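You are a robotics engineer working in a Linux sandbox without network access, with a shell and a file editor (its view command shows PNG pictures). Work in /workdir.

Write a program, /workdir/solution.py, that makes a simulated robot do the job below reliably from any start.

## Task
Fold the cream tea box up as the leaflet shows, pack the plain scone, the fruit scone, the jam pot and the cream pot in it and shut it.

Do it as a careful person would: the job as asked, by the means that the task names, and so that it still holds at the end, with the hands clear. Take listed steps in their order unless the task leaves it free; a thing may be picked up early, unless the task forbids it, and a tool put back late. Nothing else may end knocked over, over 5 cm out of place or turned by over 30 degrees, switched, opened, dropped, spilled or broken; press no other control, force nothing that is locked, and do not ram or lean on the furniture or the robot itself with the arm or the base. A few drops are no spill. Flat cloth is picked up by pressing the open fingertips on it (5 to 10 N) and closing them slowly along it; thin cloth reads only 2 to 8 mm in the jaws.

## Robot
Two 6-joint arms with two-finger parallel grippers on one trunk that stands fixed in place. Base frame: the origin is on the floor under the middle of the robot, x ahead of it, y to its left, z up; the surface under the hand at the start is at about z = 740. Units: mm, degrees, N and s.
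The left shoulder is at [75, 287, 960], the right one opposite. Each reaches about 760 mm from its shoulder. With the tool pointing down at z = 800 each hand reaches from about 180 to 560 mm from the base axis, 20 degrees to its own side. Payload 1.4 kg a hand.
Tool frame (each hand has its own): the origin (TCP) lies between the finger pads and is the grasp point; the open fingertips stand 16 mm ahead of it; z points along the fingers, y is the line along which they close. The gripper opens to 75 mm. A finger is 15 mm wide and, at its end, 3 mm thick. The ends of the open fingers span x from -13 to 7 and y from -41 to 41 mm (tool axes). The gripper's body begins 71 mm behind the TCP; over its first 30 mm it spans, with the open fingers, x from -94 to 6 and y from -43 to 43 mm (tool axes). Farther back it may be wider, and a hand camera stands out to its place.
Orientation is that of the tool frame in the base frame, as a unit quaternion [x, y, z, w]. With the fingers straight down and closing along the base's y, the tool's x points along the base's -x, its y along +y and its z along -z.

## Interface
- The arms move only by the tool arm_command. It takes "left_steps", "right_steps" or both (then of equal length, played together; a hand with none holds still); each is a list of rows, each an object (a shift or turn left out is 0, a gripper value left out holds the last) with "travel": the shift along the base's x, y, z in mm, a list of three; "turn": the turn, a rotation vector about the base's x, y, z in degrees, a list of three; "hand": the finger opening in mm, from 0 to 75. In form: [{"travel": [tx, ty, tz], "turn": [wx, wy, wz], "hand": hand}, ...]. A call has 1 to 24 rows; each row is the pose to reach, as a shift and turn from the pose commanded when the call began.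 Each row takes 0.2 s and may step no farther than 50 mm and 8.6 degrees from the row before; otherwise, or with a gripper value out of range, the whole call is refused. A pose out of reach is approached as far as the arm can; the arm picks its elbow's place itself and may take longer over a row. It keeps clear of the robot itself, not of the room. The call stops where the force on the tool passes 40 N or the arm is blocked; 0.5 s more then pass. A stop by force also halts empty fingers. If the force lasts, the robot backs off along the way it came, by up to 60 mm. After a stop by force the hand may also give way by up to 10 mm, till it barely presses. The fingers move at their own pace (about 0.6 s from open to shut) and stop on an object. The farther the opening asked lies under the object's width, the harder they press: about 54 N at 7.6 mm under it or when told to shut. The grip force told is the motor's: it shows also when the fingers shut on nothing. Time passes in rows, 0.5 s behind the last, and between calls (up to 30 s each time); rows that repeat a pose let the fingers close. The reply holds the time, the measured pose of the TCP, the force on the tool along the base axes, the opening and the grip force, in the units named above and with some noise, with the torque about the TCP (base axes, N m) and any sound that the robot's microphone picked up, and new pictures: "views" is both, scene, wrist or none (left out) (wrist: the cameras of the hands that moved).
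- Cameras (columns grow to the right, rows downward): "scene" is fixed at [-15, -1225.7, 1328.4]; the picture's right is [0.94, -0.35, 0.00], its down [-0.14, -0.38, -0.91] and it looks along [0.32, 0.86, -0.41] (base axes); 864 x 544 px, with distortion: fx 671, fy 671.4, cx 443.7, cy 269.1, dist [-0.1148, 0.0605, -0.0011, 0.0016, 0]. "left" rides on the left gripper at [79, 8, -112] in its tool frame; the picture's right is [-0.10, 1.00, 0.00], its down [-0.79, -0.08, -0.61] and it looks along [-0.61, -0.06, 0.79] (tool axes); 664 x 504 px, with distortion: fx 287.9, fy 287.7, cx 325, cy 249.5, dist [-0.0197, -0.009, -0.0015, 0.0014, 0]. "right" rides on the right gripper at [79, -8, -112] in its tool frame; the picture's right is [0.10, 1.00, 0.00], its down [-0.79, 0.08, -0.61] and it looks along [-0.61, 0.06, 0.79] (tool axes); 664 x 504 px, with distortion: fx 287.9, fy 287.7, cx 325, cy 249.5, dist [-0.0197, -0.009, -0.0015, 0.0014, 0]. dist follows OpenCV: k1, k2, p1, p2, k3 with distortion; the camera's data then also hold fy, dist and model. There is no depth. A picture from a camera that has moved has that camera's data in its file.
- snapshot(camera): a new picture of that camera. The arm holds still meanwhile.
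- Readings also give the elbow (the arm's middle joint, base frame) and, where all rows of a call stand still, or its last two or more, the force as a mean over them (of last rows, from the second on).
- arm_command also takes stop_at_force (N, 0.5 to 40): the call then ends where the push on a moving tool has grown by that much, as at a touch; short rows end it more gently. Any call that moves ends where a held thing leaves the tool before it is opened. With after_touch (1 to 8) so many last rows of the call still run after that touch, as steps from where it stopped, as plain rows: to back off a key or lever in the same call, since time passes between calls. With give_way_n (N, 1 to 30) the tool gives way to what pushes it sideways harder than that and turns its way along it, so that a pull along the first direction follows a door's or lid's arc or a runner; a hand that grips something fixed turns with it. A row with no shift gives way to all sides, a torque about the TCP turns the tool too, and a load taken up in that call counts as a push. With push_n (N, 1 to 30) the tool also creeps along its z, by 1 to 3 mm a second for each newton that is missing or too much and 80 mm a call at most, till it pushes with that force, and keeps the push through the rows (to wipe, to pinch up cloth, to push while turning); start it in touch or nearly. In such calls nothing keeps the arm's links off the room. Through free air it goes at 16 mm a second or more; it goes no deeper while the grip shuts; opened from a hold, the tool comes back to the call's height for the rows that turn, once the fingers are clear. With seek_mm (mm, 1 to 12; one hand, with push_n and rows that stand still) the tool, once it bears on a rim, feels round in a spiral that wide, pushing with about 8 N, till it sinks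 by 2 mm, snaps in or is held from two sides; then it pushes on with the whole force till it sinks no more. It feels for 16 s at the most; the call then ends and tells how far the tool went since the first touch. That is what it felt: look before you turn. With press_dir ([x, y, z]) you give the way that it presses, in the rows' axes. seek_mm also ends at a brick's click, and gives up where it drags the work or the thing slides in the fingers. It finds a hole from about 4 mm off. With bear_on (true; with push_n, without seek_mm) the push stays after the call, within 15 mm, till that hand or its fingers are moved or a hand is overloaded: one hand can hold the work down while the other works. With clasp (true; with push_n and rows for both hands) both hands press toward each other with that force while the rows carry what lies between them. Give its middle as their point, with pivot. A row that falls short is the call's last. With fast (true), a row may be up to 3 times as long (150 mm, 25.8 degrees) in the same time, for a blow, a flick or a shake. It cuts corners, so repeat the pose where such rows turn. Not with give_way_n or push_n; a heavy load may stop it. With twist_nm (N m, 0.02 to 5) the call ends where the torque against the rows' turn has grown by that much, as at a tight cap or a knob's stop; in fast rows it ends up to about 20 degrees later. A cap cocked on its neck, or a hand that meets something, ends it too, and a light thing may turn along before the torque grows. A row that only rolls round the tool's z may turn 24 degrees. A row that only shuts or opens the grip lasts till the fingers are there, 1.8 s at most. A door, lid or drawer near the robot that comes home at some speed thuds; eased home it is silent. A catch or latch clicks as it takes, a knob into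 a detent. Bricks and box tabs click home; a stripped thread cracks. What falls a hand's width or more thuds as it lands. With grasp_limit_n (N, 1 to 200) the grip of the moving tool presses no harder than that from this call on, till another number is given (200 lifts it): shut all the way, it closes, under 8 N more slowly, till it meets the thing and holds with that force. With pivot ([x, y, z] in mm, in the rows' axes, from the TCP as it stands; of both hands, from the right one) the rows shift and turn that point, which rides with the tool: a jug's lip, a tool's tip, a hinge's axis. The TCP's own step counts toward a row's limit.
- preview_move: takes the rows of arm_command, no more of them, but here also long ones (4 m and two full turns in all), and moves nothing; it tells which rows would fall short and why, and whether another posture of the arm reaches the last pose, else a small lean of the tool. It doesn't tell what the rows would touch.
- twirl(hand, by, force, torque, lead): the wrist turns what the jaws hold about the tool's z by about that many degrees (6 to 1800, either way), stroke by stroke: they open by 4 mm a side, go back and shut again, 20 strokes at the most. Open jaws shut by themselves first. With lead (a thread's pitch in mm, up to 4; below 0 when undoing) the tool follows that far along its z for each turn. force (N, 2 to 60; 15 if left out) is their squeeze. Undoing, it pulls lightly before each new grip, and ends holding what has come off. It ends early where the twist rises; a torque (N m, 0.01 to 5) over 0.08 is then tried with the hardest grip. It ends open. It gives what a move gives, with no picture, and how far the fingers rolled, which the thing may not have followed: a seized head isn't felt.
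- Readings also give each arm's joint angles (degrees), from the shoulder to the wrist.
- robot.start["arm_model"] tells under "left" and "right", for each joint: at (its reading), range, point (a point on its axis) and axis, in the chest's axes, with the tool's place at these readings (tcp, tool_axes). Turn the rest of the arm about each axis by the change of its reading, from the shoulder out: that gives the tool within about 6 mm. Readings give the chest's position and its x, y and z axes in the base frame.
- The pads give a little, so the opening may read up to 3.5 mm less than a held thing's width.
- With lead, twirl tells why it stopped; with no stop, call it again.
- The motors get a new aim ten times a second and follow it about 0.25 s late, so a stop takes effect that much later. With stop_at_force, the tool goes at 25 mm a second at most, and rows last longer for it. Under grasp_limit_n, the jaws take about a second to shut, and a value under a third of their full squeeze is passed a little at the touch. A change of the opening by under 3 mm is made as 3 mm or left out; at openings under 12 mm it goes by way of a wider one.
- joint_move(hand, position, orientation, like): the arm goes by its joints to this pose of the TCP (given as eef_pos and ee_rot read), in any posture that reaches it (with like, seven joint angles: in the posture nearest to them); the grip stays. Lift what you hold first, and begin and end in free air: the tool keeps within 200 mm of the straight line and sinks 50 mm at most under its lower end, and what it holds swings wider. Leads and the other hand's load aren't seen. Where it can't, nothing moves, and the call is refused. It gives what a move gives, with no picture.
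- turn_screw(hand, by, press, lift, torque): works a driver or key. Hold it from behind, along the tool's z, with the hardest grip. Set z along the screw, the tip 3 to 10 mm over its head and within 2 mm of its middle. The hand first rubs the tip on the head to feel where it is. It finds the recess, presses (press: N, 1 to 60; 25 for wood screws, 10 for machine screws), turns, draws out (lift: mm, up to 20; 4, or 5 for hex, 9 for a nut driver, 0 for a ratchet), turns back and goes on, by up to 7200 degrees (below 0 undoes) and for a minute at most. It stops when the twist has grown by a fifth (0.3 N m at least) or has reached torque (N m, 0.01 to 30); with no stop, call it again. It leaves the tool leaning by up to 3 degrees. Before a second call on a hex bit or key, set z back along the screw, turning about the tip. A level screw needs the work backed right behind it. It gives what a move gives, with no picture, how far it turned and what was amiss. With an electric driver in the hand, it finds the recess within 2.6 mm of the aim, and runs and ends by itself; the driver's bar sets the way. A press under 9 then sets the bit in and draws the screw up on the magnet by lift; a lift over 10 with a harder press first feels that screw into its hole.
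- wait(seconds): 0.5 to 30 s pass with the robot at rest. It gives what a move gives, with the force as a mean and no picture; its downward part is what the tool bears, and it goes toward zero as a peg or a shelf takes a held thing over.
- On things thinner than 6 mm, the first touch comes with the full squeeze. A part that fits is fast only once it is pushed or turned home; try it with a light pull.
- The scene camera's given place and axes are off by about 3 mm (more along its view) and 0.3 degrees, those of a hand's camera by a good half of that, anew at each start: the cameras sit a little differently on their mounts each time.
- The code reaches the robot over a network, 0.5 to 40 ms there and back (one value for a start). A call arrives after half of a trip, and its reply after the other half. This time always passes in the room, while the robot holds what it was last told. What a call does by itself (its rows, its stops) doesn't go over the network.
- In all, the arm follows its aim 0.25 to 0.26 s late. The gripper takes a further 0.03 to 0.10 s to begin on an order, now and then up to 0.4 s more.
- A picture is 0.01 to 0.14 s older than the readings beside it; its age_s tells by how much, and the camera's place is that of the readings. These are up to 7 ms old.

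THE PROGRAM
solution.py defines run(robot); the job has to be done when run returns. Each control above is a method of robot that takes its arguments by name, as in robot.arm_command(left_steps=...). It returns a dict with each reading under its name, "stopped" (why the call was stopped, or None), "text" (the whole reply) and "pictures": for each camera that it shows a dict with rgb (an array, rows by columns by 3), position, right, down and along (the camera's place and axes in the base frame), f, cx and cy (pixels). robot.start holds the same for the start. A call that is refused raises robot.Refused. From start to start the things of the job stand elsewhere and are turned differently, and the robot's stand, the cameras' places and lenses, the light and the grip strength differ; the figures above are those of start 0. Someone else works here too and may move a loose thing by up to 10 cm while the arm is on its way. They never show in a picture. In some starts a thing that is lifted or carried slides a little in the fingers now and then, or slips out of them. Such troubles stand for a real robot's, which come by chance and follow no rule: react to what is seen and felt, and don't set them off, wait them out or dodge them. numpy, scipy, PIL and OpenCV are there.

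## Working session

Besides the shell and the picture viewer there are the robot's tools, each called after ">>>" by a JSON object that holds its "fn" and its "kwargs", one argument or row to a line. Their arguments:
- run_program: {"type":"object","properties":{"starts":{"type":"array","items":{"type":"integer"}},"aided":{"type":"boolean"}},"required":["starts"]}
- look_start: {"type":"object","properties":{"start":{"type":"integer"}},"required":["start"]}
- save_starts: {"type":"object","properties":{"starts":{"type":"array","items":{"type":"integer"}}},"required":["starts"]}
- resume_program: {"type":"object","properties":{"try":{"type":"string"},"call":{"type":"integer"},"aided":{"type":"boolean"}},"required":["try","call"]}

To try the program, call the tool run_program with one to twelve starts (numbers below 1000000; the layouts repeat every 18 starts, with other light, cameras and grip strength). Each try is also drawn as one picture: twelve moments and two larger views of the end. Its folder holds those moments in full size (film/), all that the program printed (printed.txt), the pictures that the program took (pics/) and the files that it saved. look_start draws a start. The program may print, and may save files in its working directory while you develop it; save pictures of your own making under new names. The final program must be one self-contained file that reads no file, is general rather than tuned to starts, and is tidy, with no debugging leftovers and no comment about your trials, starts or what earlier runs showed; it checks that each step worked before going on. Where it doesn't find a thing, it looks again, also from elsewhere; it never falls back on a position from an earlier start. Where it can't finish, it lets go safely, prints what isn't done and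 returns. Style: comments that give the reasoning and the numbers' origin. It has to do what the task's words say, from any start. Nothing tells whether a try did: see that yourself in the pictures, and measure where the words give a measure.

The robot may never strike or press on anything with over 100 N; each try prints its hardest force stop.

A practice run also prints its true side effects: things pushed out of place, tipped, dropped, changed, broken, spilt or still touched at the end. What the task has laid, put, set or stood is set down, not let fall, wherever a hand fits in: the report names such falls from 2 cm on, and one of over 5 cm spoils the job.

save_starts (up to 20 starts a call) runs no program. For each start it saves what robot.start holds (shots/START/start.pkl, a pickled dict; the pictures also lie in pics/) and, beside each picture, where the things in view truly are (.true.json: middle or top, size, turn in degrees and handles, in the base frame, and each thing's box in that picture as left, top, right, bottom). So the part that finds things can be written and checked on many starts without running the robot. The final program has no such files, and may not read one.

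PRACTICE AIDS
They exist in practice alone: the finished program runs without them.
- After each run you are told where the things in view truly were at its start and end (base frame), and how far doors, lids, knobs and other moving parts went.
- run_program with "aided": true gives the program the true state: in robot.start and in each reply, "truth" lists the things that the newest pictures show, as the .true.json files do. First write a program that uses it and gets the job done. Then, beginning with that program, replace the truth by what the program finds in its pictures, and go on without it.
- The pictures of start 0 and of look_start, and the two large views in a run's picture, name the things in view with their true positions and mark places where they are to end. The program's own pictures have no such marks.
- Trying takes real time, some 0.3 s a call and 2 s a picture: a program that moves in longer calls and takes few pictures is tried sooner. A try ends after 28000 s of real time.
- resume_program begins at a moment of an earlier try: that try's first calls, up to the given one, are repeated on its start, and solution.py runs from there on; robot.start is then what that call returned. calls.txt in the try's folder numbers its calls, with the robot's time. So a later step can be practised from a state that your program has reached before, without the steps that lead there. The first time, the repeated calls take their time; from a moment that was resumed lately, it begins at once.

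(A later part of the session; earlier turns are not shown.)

>>> {"fn": "run_program", "kwargs": {
  "starts": [192,188,185,184,182,183,186,191,187,189,196,195],
  "aided": true
}}

```text
start 192: the program ran to its end; ended at 984 s after 578 calls; force stops 0; side effects: none; picture: runs/095_start192/film.png
truly, at the start (base frame, mm): cream tea box middle [419.0, -43.0, 741.0], turned -178.0 degrees; plain scone middle [363.0, 320.0, 760.0], turned 107.0 degrees; cream tea box inside top [419.0, -44.0, 743.0], turned -178.0 degrees; fruit scone middle [390.0, 234.0, 760.0], turned 147.0 degrees; jam pot middle [436.0, -469.0, 760.0], turned -161.0 degrees; cream pot middle [466.0, -554.0, 759.0], turned -161.0 degrees; cream tea box right lid wing middle [331.0, -265.0, 741.0], turned to 0.0 degrees (shut 90.0, open 0.0); cream tea box right front ear middle [310.0, 67.0, 741.0], turned to -0.0 degrees (shut 90.0, open 0.0); cream tea box right back ear middle [318.0, -156.0, 741.0], turned to 0.0 degrees (shut 90.0, open 0.0); cream tea box right side middle [314.0, -46.0, 741.0], turned to 0.0 degrees (shut 90.0, open 0.0); cream tea box lid middle [427.0, -259.0, 741.0], turned to 0.0 degrees (shut 90.0, open 0.0); cream tea box back wall middle [423.0, -153.0, 741.0], turned to -0.0 degrees (shut 90.0, open 0.0); cream tea box front wall middle [416.0, 68.0, 741.0], turned to -0.0 degrees (shut 90.0, open 0.0); cream tea box wall top middle [415.0, 93.0, 741.0], turned to 0.0 degrees (shut 90.0, open 0.0); cream tea box lid flap middle [430.0, -360.0, 741.0], turned to 0.0 degrees (shut 90.0, open 0.0); cream tea box inner wall middle [414.0, 117.0, 741.0], turned to 0.0 degrees (shut 90.0, open 0.0)
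truly, at the end (base frame, mm): cream tea box inside top [383.0, 44.0, 743.0], turned 180.0 degrees; cream tea box wall top middle [383.0, 131.0, 785.0], turned to 88.2 degrees (shut 90.0, open 0.0); cream tea box right side middle [299.0, 45.0, 763.0], turned to 89.7 degrees (shut 90.0, open 0.0); cream tea box right lid wing middle [304.0, 41.0, 765.0], turned to 90.2 degrees (shut 90.0, open 0.0); cream tea box lid middle [383.0, 38.0, 781.0], turned to 95.0 degrees (shut 90.0, open 0.0); cream tea box inner wall middle [383.0, 128.0, 764.0], turned to 90.8 degrees (shut 90.0, open 0.0); cream tea box front wall middle [383.0, 135.0, 763.0], turned to 89.3 degrees (shut 90.0, open 0.0); cream tea box right back ear middle [324.0, -41.0, 763.0], turned to 89.3 degrees (shut 90.0, open 0.0); cream tea box lid flap middle [383.0, 123.0, 761.0], turned to 84.5 degrees (shut 90.0, open 0.0); cream tea box back wall middle [383.0, -45.0, 763.0], turned to 87.2 degrees (shut 90.0, open 0.0); cream tea box left side middle [467.0, 45.0, 763.0], turned to 89.9 degrees (shut 90.0, open 0.0); scone tray middle [377.0, 277.0, 745.0], turned -163.0 degrees; box leaflet middle [664.0, -117.0, 873.0], turned -86.0 degrees
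truly, parts that move: cream tea box right lid wing turns from 90 (shut) to 0 (open) degrees: 0 at the start, -0.1 to 161.6 on the way, 90.2 at the end; cream tea box right front ear turns from 90 (shut) to 0 (open) degrees: -0 at the start, -40.8 to 141.8 on the way, 89.5 at the end; cream tea box right back ear turns from 90 (shut) to 0 (open) degrees: 0 at the start, -40.8 to 148 on the way, 89.3 at the end; cream tea box right side turns from 90 (shut) to 0 (open) degrees: 0 at the start, -0.1 to 149.5 on the way, 89.7 at the end; cream tea box lid turns from 90 (shut) to 0 (open) degrees: 0 at the start, -8.3 to 95.1 on the way, 95 at the end; cream tea box back wall turns from 90 (shut) to 0 (open) degrees: -0 at the start, -27.2 to 90.9 on the way, 87.2 at the end; cream tea box front wall turns from 90 (shut) to 0 (open) degrees: -0 at the start, -0.1 to 90.2 on the way, 89.3 at the end; cream tea box wall top turns from 90 (shut) to 0 (open) degrees: 0 at the start, -0.2 to 97.6 on the way, 88.2 at the end
done

start 188: the program ran to its end; ended at 977 s after 586 calls; force stops 1, the hardest at 46 N; side effects: ct fruit broken; picture: runs/095_start188/film.png
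truly, at the start (base frame, mm): cream tea box middle [409.0, -40.0, 741.0], turned 176.0 degrees; plain scone middle [533.0, 341.0, 760.0], turned 171.0 degrees; cream tea box inside top [409.0, -42.0, 743.0], turned 176.0 degrees; fruit scone middle [622.0, 327.0, 760.0], turned -149.0 degrees; jam pot middle [615.0, -461.0, 760.0], turned 111.0 degrees; cream pot middle [531.0, -493.0, 759.0], turned 111.0 degrees; cream tea box lid flap middle [389.0, -357.0, 741.0], turned to 0.0 degrees (shut 90.0, open 0.0); cream tea box right lid wing middle [299.0, -253.0, 741.0], turned to 0.0 degrees (shut 90.0, open 0.0); cream tea box lid middle [395.0, -256.0, 741.0], turned to -0.0 degrees (shut 90.0, open 0.0); scone tray middle [578.0, 334.0, 745.0], turned -99.0 degrees; cream tea box inner wall middle [420.0, 119.0, 741.0], turned to 0.0 degrees (shut 90.0, open 0.0); cream tea box left lid wing middle [491.0, -265.0, 741.0], turned to 0.0 degrees (shut 90.0, open 0.0); cream tea box right front ear middle [311.0, 79.0, 741.0], turned to -0.0 degrees (shut 90.0, open 0.0); preserves tray middle [573.0, -477.0, 745.0], turned 111.0 degrees; cream tea box right back ear middle [297.0, -143.0, 741.0], turned to 0.0 degrees (shut 90.0, open 0.0); cream tea box wall top middle [418.0, 95.0, 741.0], turned to -0.0 degrees (shut 90.0, open 0.0)
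truly, at the end (base frame, mm): cream tea box middle [398.0, 26.0, 741.0], turned 177.0 degrees; cream tea box inside top [398.0, 25.0, 743.0], turned 177.0 degrees; cream tea box lid middle [397.0, 19.0, 781.0], turned to 95.0 degrees (shut 90.0, open 0.0); cream tea box right lid wing middle [317.0, 25.0, 765.0], turned to 87.5 degrees (shut 90.0, open 0.0); cream tea box right side middle [314.0, 30.0, 763.0], turned to 89.6 degrees (shut 90.0, open 0.0); cream tea box wall top middle [402.0, 112.0, 785.0], turned to 88.8 degrees (shut 90.0, open 0.0); cream tea box inner wall middle [402.0, 108.0, 763.0], turned to 90.3 degrees (shut 90.0, open 0.0); cream tea box lid flap middle [401.0, 104.0, 761.0], turned to 84.5 degrees (shut 90.0, open 0.0); cream tea box front wall middle [402.0, 116.0, 763.0], turned to 89.3 degrees (shut 90.0, open 0.0); cream tea box right back ear middle [334.0, -57.0, 763.0], turned to 89.3 degrees (shut 90.0, open 0.0); cream tea box back wall middle [394.0, -64.0, 763.0], turned to 87.2 degrees (shut 90.0, open 0.0); cream tea box left lid wing middle [477.0, 18.0, 765.0], turned to 90.1 degrees (shut 90.0, open 0.0); cream tea box left side middle [482.0, 22.0, 763.0], turned to 89.9 degrees (shut 90.0, open 0.0); preserves tray middle [573.0, -477.0, 745.0], turned 111.0 degrees; scone tray middle [578.0, 334.0, 745.0], turned -99.0 degrees; box leaflet middle [764.0, -14.0, 873.0], turned -88.0 degrees
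truly, parts that move: cream tea box lid flap turns from 90 (shut) to 0 (open) degrees: 0 at the start, 0 to 122.3 on the way, 84.5 at the end; cream tea box right lid wing turns from 90 (shut) to 0 (open) degrees: 0 at the start, 0 to 146.2 on the way, 87.5 at the end; cream tea box lid turns from 90 (shut) to 0 (open) degrees: -0 at the start, -8.8 to 95.1 on the way, 95 at the end; cream tea box inner wall turns from 90 (shut) to 0 (open) degrees: 0 at the start, 0 to 110.4 on the way, 90.3 at the end; cream tea box left lid wing turns from 90 (shut) to 0 (open) degrees: 0 at the start, 0 to 152.2 on the way, 90.1 at the end; cream tea box right front ear turns from 90 (shut) to 0 (open) degrees: -0 at the start, -29.3 to 140.4 on the way, 89.5 at the end; cream tea box right back ear turns from 90 (shut) to 0 (open) degrees: 0 at the start, -29.3 to 148.3 on the way, 89.3 at the end; cream tea box wall top turns from 90 (shut) to 0 (open) degrees: -0 at the start, -0.3 to 97.5 on the way, 88.8 at the end
done

start 185: the program ran to its end; ended at 924 s after 514 calls; force stops 0; side effects: none; picture: runs/095_start185/film.png
truly, at the start (base frame, mm): cream tea box middle [485.0, -126.0, 741.0], turned -176.0 degrees; plain scone middle [474.0, 262.0, 760.0], turned 147.0 degrees; cream tea box inside top [485.0, -128.0, 743.0], turned -176.0 degrees; fruit scone middle [550.0, 213.0, 760.0], turned -173.0 degrees; jam pot middle [330.0, -477.0, 760.0], turned -113.0 degrees; cream pot middle [413.0, -512.0, 759.0], turned -113.0 degrees; cream tea box right back ear middle [387.0, -242.0, 741.0], turned to 0.0 degrees (shut 90.0, open 0.0); cream tea box right side middle [379.0, -133.0, 741.0], turned to 0.0 degrees (shut 90.0,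 open 0.0); cream tea box right lid wing middle [403.0, -351.0, 741.0], turned to 0.0 degrees (shut 90.0, open 0.0); cream tea box back wall middle [492.0, -237.0, 741.0], turned to -0.0 degrees (shut 90.0, open 0.0); cream tea box lid middle [498.0, -342.0, 741.0], turned to 0.0 degrees (shut 90.0, open 0.0); cream tea box right front ear middle [372.0, -20.0, 741.0], turned to -0.0 degrees (shut 90.0, open 0.0); cream tea box front wall middle [478.0, -15.0, 741.0], turned to -0.0 degrees (shut 90.0, open 0.0); preserves tray middle [372.0, -494.0, 745.0], turned -113.0 degrees; cream tea box left back ear middle [597.0, -229.0, 741.0], turned to 0.0 degrees (shut 90.0, open 0.0); cream tea box lid flap middle [505.0, -443.0, 741.0], turned to 0.0 degrees (shut 90.0, open 0.0)
truly, at the end (base frame, mm): cream tea box inside top [394.0, 36.0, 743.0], turned 176.0 degrees; cream tea box wall top middle [399.0, 123.0, 785.0], turned to 88.3 degrees (shut 90.0, open 0.0); cream tea box right side middle [310.0, 43.0, 763.0], turned to 89.6 degrees (shut 90.0, open 0.0); cream tea box right lid wing middle [314.0, 38.0, 765.0], turned to 90.0 degrees (shut 90.0, open 0.0); cream tea box lid middle [393.0, 30.0, 781.0], turned to 95.0 degrees (shut 90.0, open 0.0); cream tea box right back ear middle [328.0, -45.0, 763.0], turned to 89.3 degrees (shut 90.0, open 0.0); cream tea box inner wall middle [399.0, 119.0, 764.0], turned to 90.7 degrees (shut 90.0, open 0.0); cream tea box front wall middle [400.0, 126.0, 763.0], turned to 89.3 degrees (shut 90.0, open 0.0); cream tea box lid flap middle [399.0, 115.0, 761.0], turned to 84.5 degrees (shut 90.0, open 0.0); cream tea box back wall middle [388.0, -53.0, 763.0], turned to 87.2 degrees (shut 90.0, open 0.0); cream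 tea box left side middle [477.0, 32.0, 763.0], turned to 90.8 degrees (shut 90.0, open 0.0); scone tray middle [512.0, 237.0, 745.0], turned -123.0 degrees; preserves tray middle [372.0, -494.0, 745.0], turned -113.0 degrees; box leaflet middle [705.0, -105.0, 873.0], turned -86.0 degrees
truly, parts that move: cream tea box right back ear turns from 90 (shut) to 0 (open) degrees: 0 at the start, -29.5 to 149.5 on the way, 89.3 at the end; cream tea box right side turns from 90 (shut) to 0 (open) degrees: 0 at the start, 0 to 146.9 on the way, 89.6 at the end; cream tea box right lid wing turns from 90 (shut) to 0 (open) degrees: 0 at the start, -0.1 to 161.7 on the way, 90 at the end; cream tea box back wall turns from 90 (shut) to 0 (open) degrees: -0 at the start, -25.8 to 90.8 on the way, 87.2 at the end; cream tea box lid turns from 90 (shut) to 0 (open) degrees: 0 at the start, -8.3 to 95 on the way, 95 at the end; cream tea box right front ear turns from 90 (shut) to 0 (open) degrees: -0 at the start, -29.5 to 141.1 on the way, 89.5 at the end; cream tea box front wall turns from 90 (shut) to 0 (open) degrees: -0 at the start, -0 to 90.2 on the way, 89.3 at the end; cream tea box left back ear turns from 90 (shut) to 0 (open) degrees: 0 at the start, -30.6 to 159.7 on the way, 89.4 at the end
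done

start 184: the program ran to its end; ended at 1115 s after 664 calls; force stops 0; side effects: none; picture: runs/095_start184/film.png
truly, at the start (base frame, mm): cream tea box middle [501.0, -10.0, 741.0], turned 169.0 degrees; plain scone middle [432.0, 343.0, 760.0], turned 156.0 degrees; cream tea box inside top [501.0, -12.0, 743.0], turned 169.0 degrees; fruit scone middle [514.0, 307.0, 760.0], turned -164.0 degrees; jam pot middle [502.0, -493.0, 760.0], turned -45.0 degrees; cream pot middle [565.0, -429.0, 759.0], turned -45.0 degrees; cream tea box right lid wing middle [366.0, -208.0, 741.0], turned to 0.0 degrees (shut 90.0, open 0.0); cream tea box right back ear middle [377.0, -99.0, 741.0], turned to 0.0 degrees (shut 90.0, open 0.0); cream tea box lid middle [461.0, -223.0, 741.0], turned to 0.0 degrees (shut 90.0, open 0.0); cream tea box lid flap middle [442.0, -322.0, 741.0], turned to 0.0 degrees (shut 90.0, open 0.0); cream tea box back wall middle [481.0, -119.0, 741.0], turned to -0.0 degrees (shut 90.0, open 0.0); cream tea box right side middle [398.0, 9.0, 741.0], turned to 0.0 degrees (shut 90.0, open 0.0); cream tea box left lid wing middle [555.0, -244.0, 741.0], turned to 0.0 degrees (shut 90.0, open 0.0); cream tea box left back ear middle [584.0, -138.0, 741.0], turned to 0.0 degrees (shut 90.0, open 0.0); scone tray middle [473.0, 325.0, 745.0], turned -114.0 degrees; preserves tray middle [533.0, -461.0, 745.0], turned -45.0 degrees
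truly, at the end (base frame, mm): cream tea box inside top [389.0, 34.0, 743.0], turned 175.0 degrees; cream tea box lid middle [388.0, 29.0, 781.0], turned to 95.0 degrees (shut 90.0, open 0.0); cream tea box right lid wing middle [309.0, 37.0, 765.0], turned to 90.2 degrees (shut 90.0, open 0.0); cream tea box right side middle [305.0, 42.0, 763.0], turned to 89.6 degrees (shut 90.0, open 0.0); cream tea box wall top middle [396.0, 122.0, 785.0], turned to 87.9 degrees (shut 90.0, open 0.0); cream tea box inner wall middle [395.0, 118.0, 764.0], turned to 91.1 degrees (shut 90.0, open 0.0); cream tea box lid flap middle [395.0, 113.0, 761.0], turned to 84.6 degrees (shut 90.0, open 0.0); cream tea box front wall middle [396.0, 125.0, 763.0], turned to 89.3 degrees (shut 90.0, open 0.0); cream tea box right back ear middle [322.0, -45.0, 763.0], turned to 89.3 degrees (shut 90.0, open 0.0); cream tea box back wall middle [382.0, -54.0, 763.0], turned to 87.2 degrees (shut 90.0, open 0.0); cream tea box left side middle [473.0, 29.0, 763.0], turned to 90.1 degrees (shut 90.0, open 0.0); scone tray middle [473.0, 325.0, 745.0], turned -114.0 degrees; preserves tray middle [533.0, -461.0, 745.0], turned -45.0 degrees; box leaflet middle [774.0, 7.0, 873.0], turned -103.0 degrees
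truly, parts that move: cream tea box right lid wing turns from 90 (shut) to 0 (open) degrees: 0 at the start, 0 to 161.6 on the way, 90.2 at the end; cream tea box right back ear turns from 90 (shut) to 0 (open) degrees: 0 at the start, -32.2 to 148.8 on the way, 89.3 at the end; cream tea box lid turns from 90 (shut) to 0 (open) degrees: 0 at the start, -8.3 to 95 on the way, 95 at the end; cream tea box lid flap turns from 90 (shut) to 0 (open) degrees: 0 at the start, 0 to 122 on the way, 84.6 at the end; cream tea box back wall turns from 90 (shut) to 0 (open) degrees: -0 at the start, -26.4 to 90.9 on the way, 87.2 at the end; cream tea box right side turns from 90 (shut) to 0 (open) degrees: 0 at the start, -2.3 to 147.5 on the way, 89.6 at the end; cream tea box left lid wing turns from 90 (shut) to 0 (open) degrees: 0 at the start, 0 to 161.1 on the way, 96.5 at the end; cream tea box left back ear turns from 90 (shut) to 0 (open) degrees: 0 at the start, -28.8 to 160.7 on the way, 89.4 at the end
done

start 182: the program ran to its end; ended at 993 s after 571 calls; force stops 0; side effects: none; picture: runs/095_start182/film.png
truly, at the start (base frame, mm): cream tea box middle [458.0, 111.0, 741.0], turned 142.0 degrees; plain scone middle [541.0, 491.0, 760.0], turned 151.0 degrees; cream tea box inside top [457.0, 109.0, 743.0], turned 142.0 degrees; fruit scone middle [620.0, 447.0, 760.0], turned -169.0 degrees; jam pot middle [561.0, -283.0, 760.0], turned 177.0 degrees; cream pot middle [555.0, -373.0, 759.0], turned 177.0 degrees; preserves tray middle [558.0, -328.0, 745.0], turned 177.0 degrees; cream tea box right front ear middle [443.0, 264.0, 741.0], turned to 0.0 degrees (shut 90.0, open 0.0); cream tea box lid flap middle [263.0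, -140.0, 741.0], turned to 0.0 degrees (shut 90.0, open 0.0); cream tea box left lid wing middle [399.0, -121.0, 741.0], turned to 0.0 degrees (shut 90.0, open 0.0); cream tea box right side middle [374.0, 175.0, 741.0], turned to 0.0 degrees (shut 90.0, open 0.0); scone tray middle [580.0, 469.0, 745.0], turned -119.0 degrees
truly, at the end (base frame, mm): cream tea box middle [423.0, 70.0, 741.0], turned 176.0 degrees; cream tea box inside top [423.0, 69.0, 743.0], turned 176.0 degrees; cream tea box right side middle [339.0, 76.0, 763.0], turned to 89.6 degrees (shut 90.0, open 0.0); cream tea box wall top middle [429.0, 156.0, 785.0], turned to 88.0 degrees (shut 90.0, open 0.0); cream tea box right lid wing middle [343.0, 71.0, 765.0], turned to 90.2 degrees (shut 90.0, open 0.0); cream tea box lid middle [423.0, 63.0, 781.0], turned to 95.0 degrees (shut 90.0, open 0.0); cream tea box inner wall middle [429.0, 152.0, 764.0], turned to 91.0 degrees (shut 90.0, open 0.0); cream tea box right back ear middle [357.0, -11.0, 763.0], turned to 89.3 degrees (shut 90.0, open 0.0); cream tea box front wall middle [430.0, 159.0, 763.0], turned to 89.3 degrees (shut 90.0, open 0.0); cream tea box lid flap middle [429.0, 148.0, 761.0], turned to 84.5 degrees (shut 90.0, open 0.0); cream tea box back wall middle [416.0, -20.0, 763.0], turned to 87.2 degrees (shut 90.0, open 0.0); cream tea box left side middle [507.0, 64.0, 763.0], turned to 89.7 degrees (shut 90.0, open 0.0); preserves tray middle [560.0, -340.0, 745.0], turned 180.0 degrees
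truly, parts that move: cream tea box right front ear turns from 90 (shut) to 0 (open) degrees: 0 at the start, -26.7 to 139.6 on the way, 89.5 at the end; cream tea box lid flap turns from 90 (shut) to 0 (open) degrees: 0 at the start, 0 to 121.7 on the way, 84.5 at the end; cream tea box left lid wing turns from 90 (shut) to 0 (open) degrees: 0 at the start, 0 to 155.1 on the way, 92.1 at the end; cream tea box right side turns from 90 (shut) to 0 (open) degrees: 0 at the start, -0.9 to 145.6 on the way, 89.6 at the end; cream tea box right back ear turns from 90 (shut) to 0 (open) degrees: 0 at the start, -26.7 to 151.7 on the way, 89.3 at the end; cream tea box lid turns from 90 (shut) to 0 (open) degrees: -0 at the start, -9 to 95.1 on the way, 95 at the end; cream tea box back wall turns from 90 (shut) to 0 (open) degrees: -0 at the start, -24.4 to 90.7 on the way, 87.2 at the end; cream tea box right lid wing turns from 90 (shut) to 0 (open) degrees: 0 at the start, 0 to 161.1 on the way, 90.2 at the end
done

start 183: the program ran to its end; ended at 1032 s after 589 calls; force stops 1, the hardest at 48 N; side effects: none; picture: runs/095_start183/film.png
truly, at the start (base frame, mm): cream tea box middle [344.0, 128.0, 741.0], turned 178.0 degrees; plain scone middle [429.0, 401.0, 760.0], turned -161.0 degrees; cream tea box inside top [344.0, 126.0, 743.0], turned 178.0 degrees; fruit scone middle [514.0, 430.0, 760.0], turned -121.0 degrees; jam pot middle [391.0, -420.0, 760.0], turned -23.0 degrees; cream pot middle [426.0, -337.0, 759.0], turned -23.0 degrees; cream tea box front wall middle [349.0, 239.0, 741.0], turned to -0.0 degrees (shut 90.0, open 0.0); cream tea box wall top middle [350.0, 264.0, 741.0], turned to 0.0 degrees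 (shut 90.0, open 0.0); cream tea box inner wall middle [351.0, 288.0, 741.0], turned to 0.0 degrees (shut 90.0, open 0.0); cream tea box lid middle [335.0, -88.0, 741.0], turned to 0.0 degrees (shut 90.0, open 0.0); cream tea box left front ear middle [454.0, 237.0, 741.0], turned to -0.0 degrees (shut 90.0, open 0.0); cream tea box left side middle [450.0, 124.0, 741.0], turned to 0.0 degrees (shut 90.0, open 0.0); cream tea box right front ear middle [243.0, 245.0, 741.0], turned to -0.0 degrees (shut 90.0, open 0.0); cream tea box right side middle [238.0, 133.0, 741.0], turned to 0.0 degrees (shut 90.0, open 0.0); cream tea box lid flap middle [331.0, -189.0, 741.0], turned to 0.0 degrees (shut 90.0, open 0.0); cream tea box right lid wing middle [239.0, -87.0, 741.0], turned to 0.0 degrees (shut 90.0, open 0.0)
truly, at the end (base frame, mm): cream tea box middle [384.0, 83.0, 741.0], turned -179.0 degrees; cream tea box inside top [384.0, 81.0, 743.0], turned -179.0 degrees; cream tea box wall top middle [383.0, 169.0, 785.0], turned to 88.1 degrees (shut 90.0, open 0.0); cream tea box right side middle [300.0, 82.0, 763.0], turned to 89.8 degrees (shut 90.0, open 0.0); cream tea box right lid wing middle [305.0, 77.0, 765.0], turned to 90.3 degrees (shut 90.0, open 0.0); cream tea box lid middle [384.0, 76.0, 781.0], turned to 95.0 degrees (shut 90.0, open 0.0); cream tea box inner wall middle [383.0, 165.0, 764.0], turned to 91.0 degrees (shut 90.0, open 0.0); cream tea box front wall middle [383.0, 172.0, 763.0], turned to 89.3 degrees (shut 90.0, open 0.0); cream tea box lid flap middle [383.0, 160.0, 761.0], turned to 84.5 degrees (shut 90.0, open 0.0); cream tea box right back ear middle [326.0, -4.0, 763.0], turned to 89.3 degrees (shut 90.0, open 0.0);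 cream tea box back wall middle [385.0, -8.0, 763.0], turned to 87.2 degrees (shut 90.0, open 0.0); cream tea box left side middle [468.0, 84.0, 763.0], turned to 90.0 degrees (shut 90.0, open 0.0); preserves tray middle [408.0, -379.0, 745.0], turned -22.0 degrees; box leaflet middle [664.0, 45.0, 873.0], turned -85.0 degrees; scone tray middle [472.0, 416.0, 745.0], turned -71.0 degrees
truly, parts that move: cream tea box front wall turns from 90 (shut) to 0 (open) degrees: -0 at the start, -0.1 to 90.1 on the way, 89.3 at the end; cream tea box wall top turns from 90 (shut) to 0 (open) degrees: 0 at the start, 0 to 97.6 on the way, 88.1 at the end; cream tea box inner wall turns from 90 (shut) to 0 (open) degrees: 0 at the start, 0 to 110.5 on the way, 91 at the end; cream tea box lid turns from 90 (shut) to 0 (open) degrees: 0 at the start, -8.1 to 95.1 on the way, 95 at the end; cream tea box left front ear turns from 90 (shut) to 0 (open) degrees: -0 at the start, -27.9 to 146.1 on the way, 89.5 at the end; cream tea box left side turns from 90 (shut) to 0 (open) degrees: 0 at the start, 0 to 146.5 on the way, 90 at the end; cream tea box right front ear turns from 90 (shut) to 0 (open) degrees: -0 at the start, -27.9 to 143.5 on the way, 89.5 at the end; cream tea box right side turns from 90 (shut) to 0 (open) degrees: 0 at the start, 0 to 146.3 on the way, 89.8 at the end
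done

start 186: the program ran to its end; ended at 921 s after 515 calls; force stops 0; side effects: none; picture: runs/095_start186/film.png
truly, at the start (base frame, mm): cream tea box middle [392.0, 103.0, 741.0], turned 156.0 degrees; plain scone middle [343.0, 360.0, 760.0], turned -109.0 degrees; cream tea box inside top [391.0, 101.0, 743.0], turned 156.0 degrees; fruit scone middle [372.0, 445.0, 760.0], turned -69.0 degrees; jam pot middle [427.0, -396.0, 760.0], turned -71.0 degrees; cream pot middle [512.0, -366.0, 759.0], turned -71.0 degrees; cream tea box lid middle [306.0, -96.0, 741.0], turned to -0.0 degrees (shut 90.0, open 0.0); cream tea box right front ear middle [340.0, 248.0, 741.0], turned to -0.0 degrees (shut 90.0, open 0.0); cream tea box front wall middle [436.0, 204.0, 741.0], turned to -0.0 degrees (shut 90.0, open 0.0); cream tea box wall top middle [446.0, 227.0, 741.0], turned to -0.0 degrees (shut 90.0, open 0.0); cream tea box left lid wing middle [392.0, -137.0, 741.0], turned to 0.0 degrees (shut 90.0, open 0.0); cream tea box inner wall middle [456.0, 249.0, 741.0], turned to 0.0 degrees (shut 90.0, open 0.0); cream tea box lid flap middle [265.0, -188.0, 741.0], turned to 0.0 degrees (shut 90.0, open 0.0); cream tea box right lid wing middle [216.0, -60.0, 741.0], turned to 0.0 degrees (shut 90.0, open 0.0); cream tea box right side middle [295.0, 145.0, 741.0], turned to 0.0 degrees (shut 90.0, open 0.0); cream tea box back wall middle [348.0, 1.0, 741.0], turned to -0.0 degrees (shut 90.0, open 0.0)
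truly, at the end (base frame, mm): cream tea box inside top [388.0, 36.0, 743.0], turned 178.0 degrees; cream tea box wall top middle [392.0, 124.0, 785.0], turned to 88.0 degrees (shut 90.0, open 0.0); cream tea box right side middle [304.0, 41.0, 763.0], turned to 89.6 degrees (shut 90.0, open 0.0); cream tea box right lid wing middle [308.0, 36.0, 765.0], turned to 90.1 degrees (shut 90.0, open 0.0); cream tea box lid middle [388.0, 31.0, 781.0], turned to 95.0 degrees (shut 90.0, open 0.0); cream tea box inner wall middle [391.0, 120.0, 764.0], turned to 91.0 degrees (shut 90.0, open 0.0); cream tea box front wall middle [392.0, 127.0, 763.0], turned to 89.3 degrees (shut 90.0, open 0.0); cream tea box lid flap middle [391.0, 115.0, 761.0], turned to 84.6 degrees (shut 90.0, open 0.0); cream tea box right back ear middle [325.0, -46.0, 763.0], turned to 89.3 degrees (shut 90.0, open 0.0); cream tea box back wall middle [384.0, -52.0, 763.0], turned to 87.2 degrees (shut 90.0, open 0.0); cream tea box left side middle [472.0, 34.0, 763.0], turned to 90.6 degrees (shut 90.0, open 0.0); preserves tray middle [469.0, -381.0, 745.0], turned -71.0 degrees; scone tray middle [357.0, 402.0, 745.0], turned -19.0 degrees; box leaflet middle [724.0, 130.0, 873.0], turned -91.0 degrees
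truly, parts that move: cream tea box lid turns from 90 (shut) to 0 (open) degrees: -0 at the start, -8.6 to 95 on the way, 95 at the end; cream tea box right front ear turns from 90 (shut) to 0 (open) degrees: -0 at the start, -26.7 to 140.6 on the way, 89.5 at the end; cream tea box front wall turns from 90 (shut) to 0 (open) degrees: -0 at the start, -0.1 to 90.1 on the way, 89.3 at the end; cream tea box wall top turns from 90 (shut) to 0 (open) degrees: -0 at the start, -0 to 97.6 on the way, 88 at the end; cream tea box left lid wing turns from 90 (shut) to 0 (open) degrees: 0 at the start, 0 to 159.5 on the way, 95 at the end; cream tea box inner wall turns from 90 (shut) to 0 (open) degrees: 0 at the start, 0 to 109.9 on the way, 91 at the end; cream tea box lid flap turns from 90 (shut) to 0 (open) degrees: 0 at the start, -0.1 to 123.9 on the way, 84.6 at the end; cream tea box right lid wing turns from 90 (shut) to 0 (open) degrees: 0 at the start, 0 to 156.5 on the way, 90.1 at the end
done

start 191: the program ran to its end; ended at 994 s after 569 calls; force stops 0; side effects: none; picture: runs/095_start191/film.png
truly, at the start (base frame, mm): cream tea box middle [479.0, 52.0, 741.0], turned 150.0 degrees; plain scone middle [481.0, 409.0, 760.0], turned -23.0 degrees; cream tea box inside top [478.0, 51.0, 743.0], turned 150.0 degrees; fruit scone middle [398.0, 444.0, 760.0], turned 17.0 degrees; jam pot middle [559.0, -417.0, 760.0], turned -17.0 degrees; cream pot middle [585.0, -331.0, 759.0], turned -17.0 degrees; cream tea box right side middle [388.0, 105.0, 741.0], turned to 0.0 degrees (shut 90.0, open 0.0); cream tea box right front ear middle [445.0, 203.0, 741.0], turned to -0.0 degrees (shut 90.0, open 0.0); cream tea box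 right back ear middle [333.0, 10.0, 741.0], turned to 0.0 degrees (shut 90.0, open 0.0); cream tea box lid flap middle [319.0, -222.0, 741.0], turned to 0.0 degrees (shut 90.0, open 0.0); cream tea box front wall middle [535.0, 148.0, 741.0], turned to -0.0 degrees (shut 90.0, open 0.0); cream tea box back wall middle [423.0, -44.0, 741.0], turned to -0.0 degrees (shut 90.0, open 0.0); cream tea box right lid wing middle [286.0, -88.0, 741.0], turned to 0.0 degrees (shut 90.0, open 0.0); cream tea box wall top middle [548.0, 169.0, 741.0], turned to 0.0 degrees (shut 90.0, open 0.0); cream tea box inner wall middle [560.0, 190.0, 741.0], turned to 0.0 degrees (shut 90.0, open 0.0); scone tray middle [440.0, 426.0, 745.0], turned 67.0 degrees
truly, at the end (base frame, mm): cream tea box inside top [391.0, 35.0, 743.0], turned 177.0 degrees; cream tea box wall top middle [396.0, 122.0, 785.0], turned to 88.3 degrees (shut 90.0, open 0.0); cream tea box right side middle [307.0, 41.0, 763.0], turned to 89.7 degrees (shut 90.0, open 0.0); cream tea box right lid wing middle [312.0, 36.0, 765.0], turned to 90.3 degrees (shut 90.0, open 0.0); cream tea box lid middle [391.0, 29.0, 781.0], turned to 95.0 degrees (shut 90.0, open 0.0); cream tea box inner wall middle [396.0, 118.0, 764.0], turned to 90.8 degrees (shut 90.0, open 0.0); cream tea box right back ear middle [326.0, -46.0, 763.0], turned to 89.3 degrees (shut 90.0, open 0.0); cream tea box front wall middle [397.0, 126.0, 763.0], turned to 89.3 degrees (shut 90.0, open 0.0); cream tea box lid flap middle [396.0, 114.0, 761.0], turned to 84.5 degrees (shut 90.0, open 0.0); cream tea box back wall middle [386.0, -54.0, 763.0], turned to 87.2 degrees (shut 90.0, open 0.0); cream tea box left side middle [475.0, 31.0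, 763.0], turned to 90.5 degrees (shut 90.0, open 0.0); preserves tray middle [572.0, -374.0, 745.0], turned -17.0 degrees; scone tray middle [440.0, 427.0, 745.0], turned 67.0 degrees
truly, parts that move: cream tea box right side turns from 90 (shut) to 0 (open) degrees: 0 at the start, -2.5 to 146.8 on the way, 89.7 at the end; cream tea box right front ear turns from 90 (shut) to 0 (open) degrees: -0 at the start, -28.7 to 139.6 on the way, 89.5 at the end; cream tea box right back ear turns from 90 (shut) to 0 (open) degrees: 0 at the start, -28.7 to 150.1 on the way, 89.3 at the end; cream tea box lid flap turns from 90 (shut) to 0 (open) degrees: 0 at the start, 0 to 120.9 on the way, 84.5 at the end; cream tea box front wall turns from 90 (shut) to 0 (open) degrees: -0 at the start, -0.1 to 90.4 on the way, 89.3 at the end; cream tea box back wall turns from 90 (shut) to 0 (open) degrees: -0 at the start, -24 to 90.8 on the way, 87.2 at the end; cream tea box right lid wing turns from 90 (shut) to 0 (open) degrees: 0 at the start, 0 to 153.5 on the way, 90.3 at the end; cream tea box wall top turns from 90 (shut) to 0 (open) degrees: 0 at the start, 0 to 97.6 on the way, 88.3 at the end
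done

start 187: the program ran to its end; ended at 997 s after 582 calls; force stops 0; side effects: none; picture: runs/095_start187/film.png
truly, at the start (base frame, mm): cream tea box middle [340.0, 103.0, 741.0], turned 167.0 degrees; plain scone middle [405.0, 417.0, 760.0], turned -111.0 degrees; cream tea box inside top [340.0, 102.0, 743.0], turned 167.0 degrees; fruit scone middle [437.0, 501.0, 760.0], turned -71.0 degrees; jam pot middle [389.0, -357.0, 760.0], turned -66.0 degrees; cream pot middle [472.0, -321.0, 759.0], turned -66.0 degrees; cream tea box lid middle [290.0, -107.0, 741.0], turned to 0.0 degrees (shut 90.0, open 0.0); cream tea box inner wall middle [378.0, 259.0, 741.0], turned to 0.0 degrees (shut 90.0, open 0.0); cream tea box wall top middle [372.0, 235.0, 741.0], turned to 0.0 degrees (shut 90.0, open 0.0); cream tea box left lid wing middle [383.0, -132.0, 741.0], turned to 0.0 degrees (shut 90.0, open 0.0); cream tea box front wall middle [366.0, 211.0, 741.0], turned to -0.0 degrees (shut 90.0, open 0.0); cream tea box back wall middle [314.0, -5.0, 741.0], turned to -0.0 degrees (shut 90.0, open 0.0); cream tea box left back ear middle [417.0, -28.0, 741.0], turned to 0.0 degrees (shut 90.0, open 0.0); cream tea box right front ear middle [264.0, 238.0, 741.0], turned to -0.0 degrees (shut 90.0, open 0.0); cream tea box right lid wing middle [196.0, -88.0, 741.0], turned to 0.0 degrees (shut 90.0, open 0.0); cream tea box lid flap middle [266.0, -205.0, 741.0], turned to 0.0 degrees (shut 90.0, open 0.0)
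truly, at the end (base frame, mm): cream tea box inside top [379.0, 64.0, 743.0], turned 176.0 degrees; cream tea box wall top middle [385.0, 152.0, 785.0], turned to 88.2 degrees (shut 90.0, open 0.0); cream tea box lid middle [378.0, 59.0, 781.0], turned to 95.0 degrees (shut 90.0, open 0.0); cream tea box right lid wing middle [299.0, 67.0, 765.0], turned to 90.2 degrees (shut 90.0, open 0.0); cream tea box right side middle [295.0, 72.0, 763.0], turned to 89.8 degrees (shut 90.0, open 0.0); cream tea box inner wall middle [385.0, 148.0, 764.0], turned to 90.9 degrees (shut 90.0, open 0.0); cream tea box front wall middle [385.0, 155.0, 763.0], turned to 89.3 degrees (shut 90.0, open 0.0); cream tea box lid flap middle [384.0, 143.0, 761.0], turned to 84.6 degrees (shut 90.0, open 0.0); cream tea box right back ear middle [313.0, -16.0, 763.0], turned to 89.3 degrees (shut 90.0, open 0.0); cream tea box back wall middle [372.0, -24.0, 763.0], turned to 87.2 degrees (shut 90.0, open 0.0); cream tea box left side middle [463.0, 60.0, 763.0], turned to 90.0 degrees (shut 90.0, open 0.0); box leaflet middle [619.0, 98.0, 873.0], turned -95.0 degrees; preserves tray middle [430.0, -339.0, 745.0], turned -66.0 degrees; scone tray middle [421.0, 459.0, 745.0], turned -21.0 degrees
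truly, parts that move: cream tea box lid turns from 90 (shut) to 0 (open) degrees: 0 at the start, -8.4 to 95 on the way, 95 at the end; cream tea box inner wall turns from 90 (shut) to 0 (open) degrees: 0 at the start, 0 to 109.3 on the way, 90.9 at the end; cream tea box wall top turns from 90 (shut) to 0 (open) degrees: 0 at the start, 0 to 97.7 on the way, 88.2 at the end; cream tea box left lid wing turns from 90 (shut) to 0 (open) degrees: 0 at the start, 0 to 156.9 on the way, 93.3 at the end; cream tea box front wall turns from 90 (shut) to 0 (open) degrees: -0 at the start, -0.2 to 90.3 on the way, 89.3 at the end; cream tea box back wall turns from 90 (shut) to 0 (open) degrees: -0 at the start, -26.3 to 90.8 on the way, 87.2 at the end; cream tea box left back ear turns from 90 (shut) to 0 (open) degrees: 0 at the start, -29.6 to 158.1 on the way, 89.4 at the end; cream tea box right front ear turns from 90 (shut) to 0 (open) degrees: -0 at the start, -27.9 to 142.3 on the way, 89.5 at the end
done

start 189: the program ran to its end; ended at 969 s after 563 calls; force stops 0; side effects: none; picture: runs/095_start189/film.png
truly, at the start (base frame, mm): cream tea box middle [409.0, 116.0, 741.0], turned 175.0 degrees; plain scone middle [465.0, 470.0, 760.0], turned 155.0 degrees; cream tea box inside top [409.0, 114.0, 743.0], turned 175.0 degrees; fruit scone middle [546.0, 432.0, 760.0], turned -165.0 degrees; jam pot middle [369.0, -310.0, 760.0], turned -121.0 degrees; cream pot middle [446.0, -356.0, 759.0], turned -121.0 degrees; cream tea box right front ear middle [314.0, 237.0, 741.0], turned to -0.0 degrees (shut 90.0, open 0.0); cream tea box right side middle [304.0, 125.0, 741.0], turned to 0.0 degrees (shut 90.0, open 0.0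); cream tea box front wall middle [419.0, 226.0, 741.0], turned to -0.0 degrees (shut 90.0, open 0.0); cream tea box wall top middle [421.0, 251.0, 741.0], turned to 0.0 degrees (shut 90.0, open 0.0); cream tea box inner wall middle [423.0, 275.0, 741.0], turned to 0.0 degrees (shut 90.0, open 0.0); preserves tray middle [407.0, -333.0, 745.0], turned -121.0 degrees; cream tea box right back ear middle [294.0, 15.0, 741.0], turned to 0.0 degrees (shut 90.0, open 0.0); cream tea box left front ear middle [524.0, 219.0, 741.0], turned to -0.0 degrees (shut 90.0, open 0.0); cream tea box left side middle [514.0, 106.0, 741.0], turned to 0.0 degrees (shut 90.0, open 0.0); cream tea box back wall middle [399.0, 5.0, 741.0], turned to -0.0 degrees (shut 90.0, open 0.0)
truly, at the end (base frame, mm): cream tea box inside top [381.0, 101.0, 743.0], turned -179.0 degrees; cream tea box wall top middle [380.0, 189.0, 785.0], turned to 87.9 degrees (shut 90.0, open 0.0); cream tea box right side middle [297.0, 101.0, 763.0], turned to 89.6 degrees (shut 90.0, open 0.0); cream tea box right lid wing middle [302.0, 96.0, 765.0], turned to 90.1 degrees (shut 90.0, open 0.0); cream tea box lid middle [382.0, 96.0, 781.0], turned to 95.0 degrees (shut 90.0, open 0.0); cream tea box inner wall middle [380.0, 185.0, 764.0], turned to 91.1 degrees (shut 90.0, open 0.0); cream tea box front wall middle [380.0, 192.0, 763.0], turned to 89.3 degrees (shut 90.0, open 0.0); cream tea box lid flap middle [380.0, 180.0, 761.0], turned to 84.5 degrees (shut 90.0, open 0.0); cream tea box right back ear middle [323.0, 16.0, 763.0], turned to 89.3 degrees (shut 90.0, open 0.0); cream tea box back wall middle [383.0, 13.0, 763.0], turned to 87.2 degrees (shut 90.0, open 0.0); cream tea box left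 side middle [465.0, 104.0, 763.0], turned to 90.7 degrees (shut 90.0, open 0.0); preserves tray middle [407.0, -333.0, 745.0], turned -121.0 degrees; scone tray middle [506.0, 451.0, 745.0], turned -115.0 degrees
truly, parts that move: cream tea box right front ear turns from 90 (shut) to 0 (open) degrees: -0 at the start, -29.6 to 140.7 on the way, 89.5 at the end; cream tea box right side turns from 90 (shut) to 0 (open) degrees: 0 at the start, 0 to 146.9 on the way, 89.6 at the end; cream tea box front wall turns from 90 (shut) to 0 (open) degrees: -0 at the start, -0.1 to 90.6 on the way, 89.3 at the end; cream tea box wall top turns from 90 (shut) to 0 (open) degrees: 0 at the start, 0 to 97.5 on the way, 87.9 at the end; cream tea box inner wall turns from 90 (shut) to 0 (open) degrees: 0 at the start, 0 to 108.9 on the way, 91.1 at the end; cream tea box right back ear turns from 90 (shut) to 0 (open) degrees: 0 at the start, -29.6 to 145.8 on the way, 89.3 at the end; cream tea box left front ear turns from 90 (shut) to 0 (open) degrees: -0 at the start, -28.5 to 145.6 on the way, 89.6 at the end; cream tea box left side turns from 90 (shut) to 0 (open) degrees: 0 at the start, 0 to 146.7 on the way, 90.7 at the end
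done

start 196: the program ran to its end; ended at 965 s after 557 calls; force stops 0; side effects: none; picture: runs/095_start196/film.png
truly, at the start (base frame, mm): cream tea box middle [460.0, 31.0, 741.0], turned -175.0 degrees; plain scone middle [413.0, 387.0, 760.0], turned 106.0 degrees; cream tea box inside top [460.0, 30.0, 743.0], turned -175.0 degrees; fruit scone middle [438.0, 301.0, 760.0], turned 146.0 degrees; jam pot middle [548.0, -452.0, 760.0], turned 62.0 degrees; cream pot middle [469.0, -410.0, 759.0], turned 62.0 degrees; cream tea box right front ear middle [345.0, 134.0, 741.0], turned to -0.0 degrees (shut 90.0, open 0.0); cream tea box right side middle [355.0, 22.0, 741.0], turned to 0.0 degrees (shut 90.0, open 0.0); preserves tray middle [508.0, -431.0, 745.0], turned 62.0 degrees; cream tea box front wall middle [450.0, 142.0, 741.0], turned to -0.0 degrees (shut 90.0, open 0.0); cream tea box wall top middle [448.0, 166.0, 741.0], turned to -0.0 degrees (shut 90.0, open 0.0); cream tea box right back ear middle [365.0, -88.0, 741.0], turned to 0.0 degrees (shut 90.0, open 0.0); cream tea box inner wall middle [445.0, 191.0, 741.0], turned to 0.0 degrees (shut 90.0, open 0.0); cream tea box lid flap middle [489.0, -285.0, 741.0], turned to 0.0 degrees (shut 90.0, open 0.0); cream tea box back wall middle [470.0, -79.0, 741.0], turned to -0.0 degrees (shut 90.0, open 0.0); cream tea box left front ear middle [555.0, 153.0, 741.0], turned to -0.0 degrees (shut 90.0, open 0.0)
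truly, at the end (base frame, mm): cream tea box inside top [395.0, 35.0, 743.0], turned 176.0 degrees; cream tea box wall top middle [401.0, 123.0, 785.0], turned to 88.3 degrees (shut 90.0, open 0.0); cream tea box right side middle [311.0, 42.0, 763.0], turned to 89.6 degrees (shut 90.0, open 0.0); cream tea box right lid wing middle [316.0, 37.0, 765.0], turned to 90.1 degrees (shut 90.0, open 0.0); cream tea box lid middle [395.0, 30.0, 781.0], turned to 95.0 degrees (shut 90.0, open 0.0); cream tea box inner wall middle [400.0, 119.0, 764.0], turned to 90.8 degrees (shut 90.0, open 0.0); cream tea box right back ear middle [330.0, -45.0, 763.0], turned to 89.3 degrees (shut 90.0, open 0.0); cream tea box front wall middle [401.0, 126.0, 763.0], turned to 89.3 degrees (shut 90.0, open 0.0); cream tea box lid flap middle [400.0, 114.0, 761.0], turned to 84.5 degrees (shut 90.0, open 0.0); cream tea box back wall middle [389.0, -53.0, 763.0], turned to 87.2 degrees (shut 90.0, open 0.0); cream tea box left side middle [479.0, 32.0, 763.0], turned to 90.6 degrees (shut 90.0, open 0.0); scone tray middle [425.0, 344.0, 745.0], turned -164.0 degrees; preserves tray middle [509.0, -431.0, 745.0], turned 62.0 degrees
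truly, parts that move: cream tea box right front ear turns from 90 (shut) to 0 (open) degrees: -0 at the start, -36.3 to 140.8 on the way, 89.5 at the end; cream tea box right side turns from 90 (shut) to 0 (open) degrees: 0 at the start, -3.5 to 148.4 on the way, 89.6 at the end; cream tea box front wall turns from 90 (shut) to 0 (open) degrees: -0 at the start, -0.1 to 90.5 on the way, 89.3 at the end; cream tea box wall top turns from 90 (shut) to 0 (open) degrees: -0 at the start, -0 to 97.5 on the way, 88.3 at the end; cream tea box right back ear turns from 90 (shut) to 0 (open) degrees: 0 at the start, -36.2 to 149.4 on the way, 89.3 at the end; cream tea box inner wall turns from 90 (shut) to 0 (open) degrees: 0 at the start, 0 to 109.5 on the way, 90.8 at the end; cream tea box lid flap turns from 90 (shut) to 0 (open) degrees: 0 at the start, 0 to 122.4 on the way, 84.5 at the end; cream tea box back wall turns from 90 (shut) to 0 (open) degrees: -0 at the start, -26.5 to 90.9 on the way, 87.2 at the end
done

start 195: the program ran to its end; ended at 909 s after 520 calls; force stops 0; side effects: none; picture: runs/095_start195/film.png
truly, at the start (base frame, mm): cream tea box middle [349.0, 75.0, 741.0], turned -160.0 degrees; plain scone middle [282.0, 422.0, 760.0], turned 167.0 degrees; cream tea box inside top [350.0, 74.0, 743.0], turned -160.0 degrees; fruit scone middle [370.0, 402.0, 760.0], turned -153.0 degrees; jam pot middle [317.0, -351.0, 760.0], turned -123.0 degrees; cream pot middle [392.0, -400.0, 759.0], turned -123.0 degrees; cream tea box wall top middle [304.0, 203.0, 741.0], turned to 0.0 degrees (shut 90.0, open 0.0); cream tea box inner wall middle [296.0, 226.0, 741.0], turned to 0.0 degrees (shut 90.0, open 0.0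); cream tea box front wall middle [312.0, 180.0, 741.0], turned to -0.0 degrees (shut 90.0, open 0.0); cream tea box right back ear middle [287.0, -64.0, 741.0], turned to 0.0 degrees (shut 90.0, open 0.0); cream tea box right lid wing middle [333.0, -163.0, 741.0], turned to 0.0 degrees (shut 90.0, open 0.0); cream tea box left front ear middle [411.0, 217.0, 741.0], turned to -0.0 degrees (shut 90.0, open 0.0); cream tea box back wall middle [387.0, -29.0, 741.0], turned to -0.0 degrees (shut 90.0, open 0.0); cream tea box lid middle [422.0, -128.0, 741.0], turned to 0.0 degrees (shut 90.0, open 0.0); cream tea box right front ear middle [212.0, 146.0, 741.0], turned to -0.0 degrees (shut 90.0, open 0.0); cream tea box left side middle [449.0, 111.0, 741.0], turned to 0.0 degrees (shut 90.0, open 0.0)
truly, at the end (base frame, mm): cream tea box inside top [388.0, 61.0, 743.0], turned -180.0 degrees; cream tea box wall top middle [387.0, 148.0, 785.0], turned to 88.5 degrees (shut 90.0, open 0.0); cream tea box right side middle [304.0, 62.0, 763.0], turned to 89.6 degrees (shut 90.0, open 0.0); cream tea box right lid wing middle [308.0, 57.0, 765.0], turned to 89.6 degrees (shut 90.0, open 0.0); cream tea box lid middle [388.0, 55.0, 781.0], turned to 95.0 degrees (shut 90.0, open 0.0); cream tea box inner wall middle [387.0, 144.0, 764.0], turned to 90.5 degrees (shut 90.0, open 0.0); cream tea box front wall middle [387.0, 152.0, 763.0], turned to 89.3 degrees (shut 90.0, open 0.0); cream tea box lid flap middle [387.0, 140.0, 761.0], turned to 84.5 degrees (shut 90.0, open 0.0); cream tea box right back ear middle [329.0, -24.0, 763.0], turned to 89.3 degrees (shut 90.0, open 0.0); cream tea box back wall middle [388.0, -28.0, 763.0], turned to 87.2 degrees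 (shut 90.0, open 0.0); cream tea box left side middle [471.0, 63.0, 763.0], turned to 90.8 degrees (shut 90.0, open 0.0); preserves tray middle [354.0, -376.0, 745.0], turned -123.0 degrees; scone tray middle [326.0, 412.0, 745.0], turned -103.0 degrees; box leaflet middle [674.0, 31.0, 873.0], turned -89.0 degrees
truly, parts that move: cream tea box wall top turns from 90 (shut) to 0 (open) degrees: 0 at the start, 0 to 97.6 on the way, 88.5 at the end; cream tea box inner wall turns from 90 (shut) to 0 (open) degrees: 0 at the start, 0 to 111.1 on the way, 90.5 at the end; cream tea box front wall turns from 90 (shut) to 0 (open) degrees: -0 at the start, -0.1 to 90 on the way, 89.3 at the end; cream tea box right back ear turns from 90 (shut) to 0 (open) degrees: 0 at the start, -28.4 to 148.5 on the way, 89.3 at the end; cream tea box right lid wing turns from 90 (shut) to 0 (open) degrees: 0 at the start, -0.1 to 156 on the way, 89.6 at the end; cream tea box left front ear turns from 90 (shut) to 0 (open) degrees: -0 at the start, -27.9 to 144.7 on the way, 89.6 at the end; cream tea box back wall turns from 90 (shut) to 0 (open) degrees: -0 at the start, -25.4 to 90.8 on the way, 87.2 at the end; cream tea box lid turns from 90 (shut) to 0 (open) degrees: 0 at the start, -8.6 to 95.1 on the way, 95 at the end
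done
```

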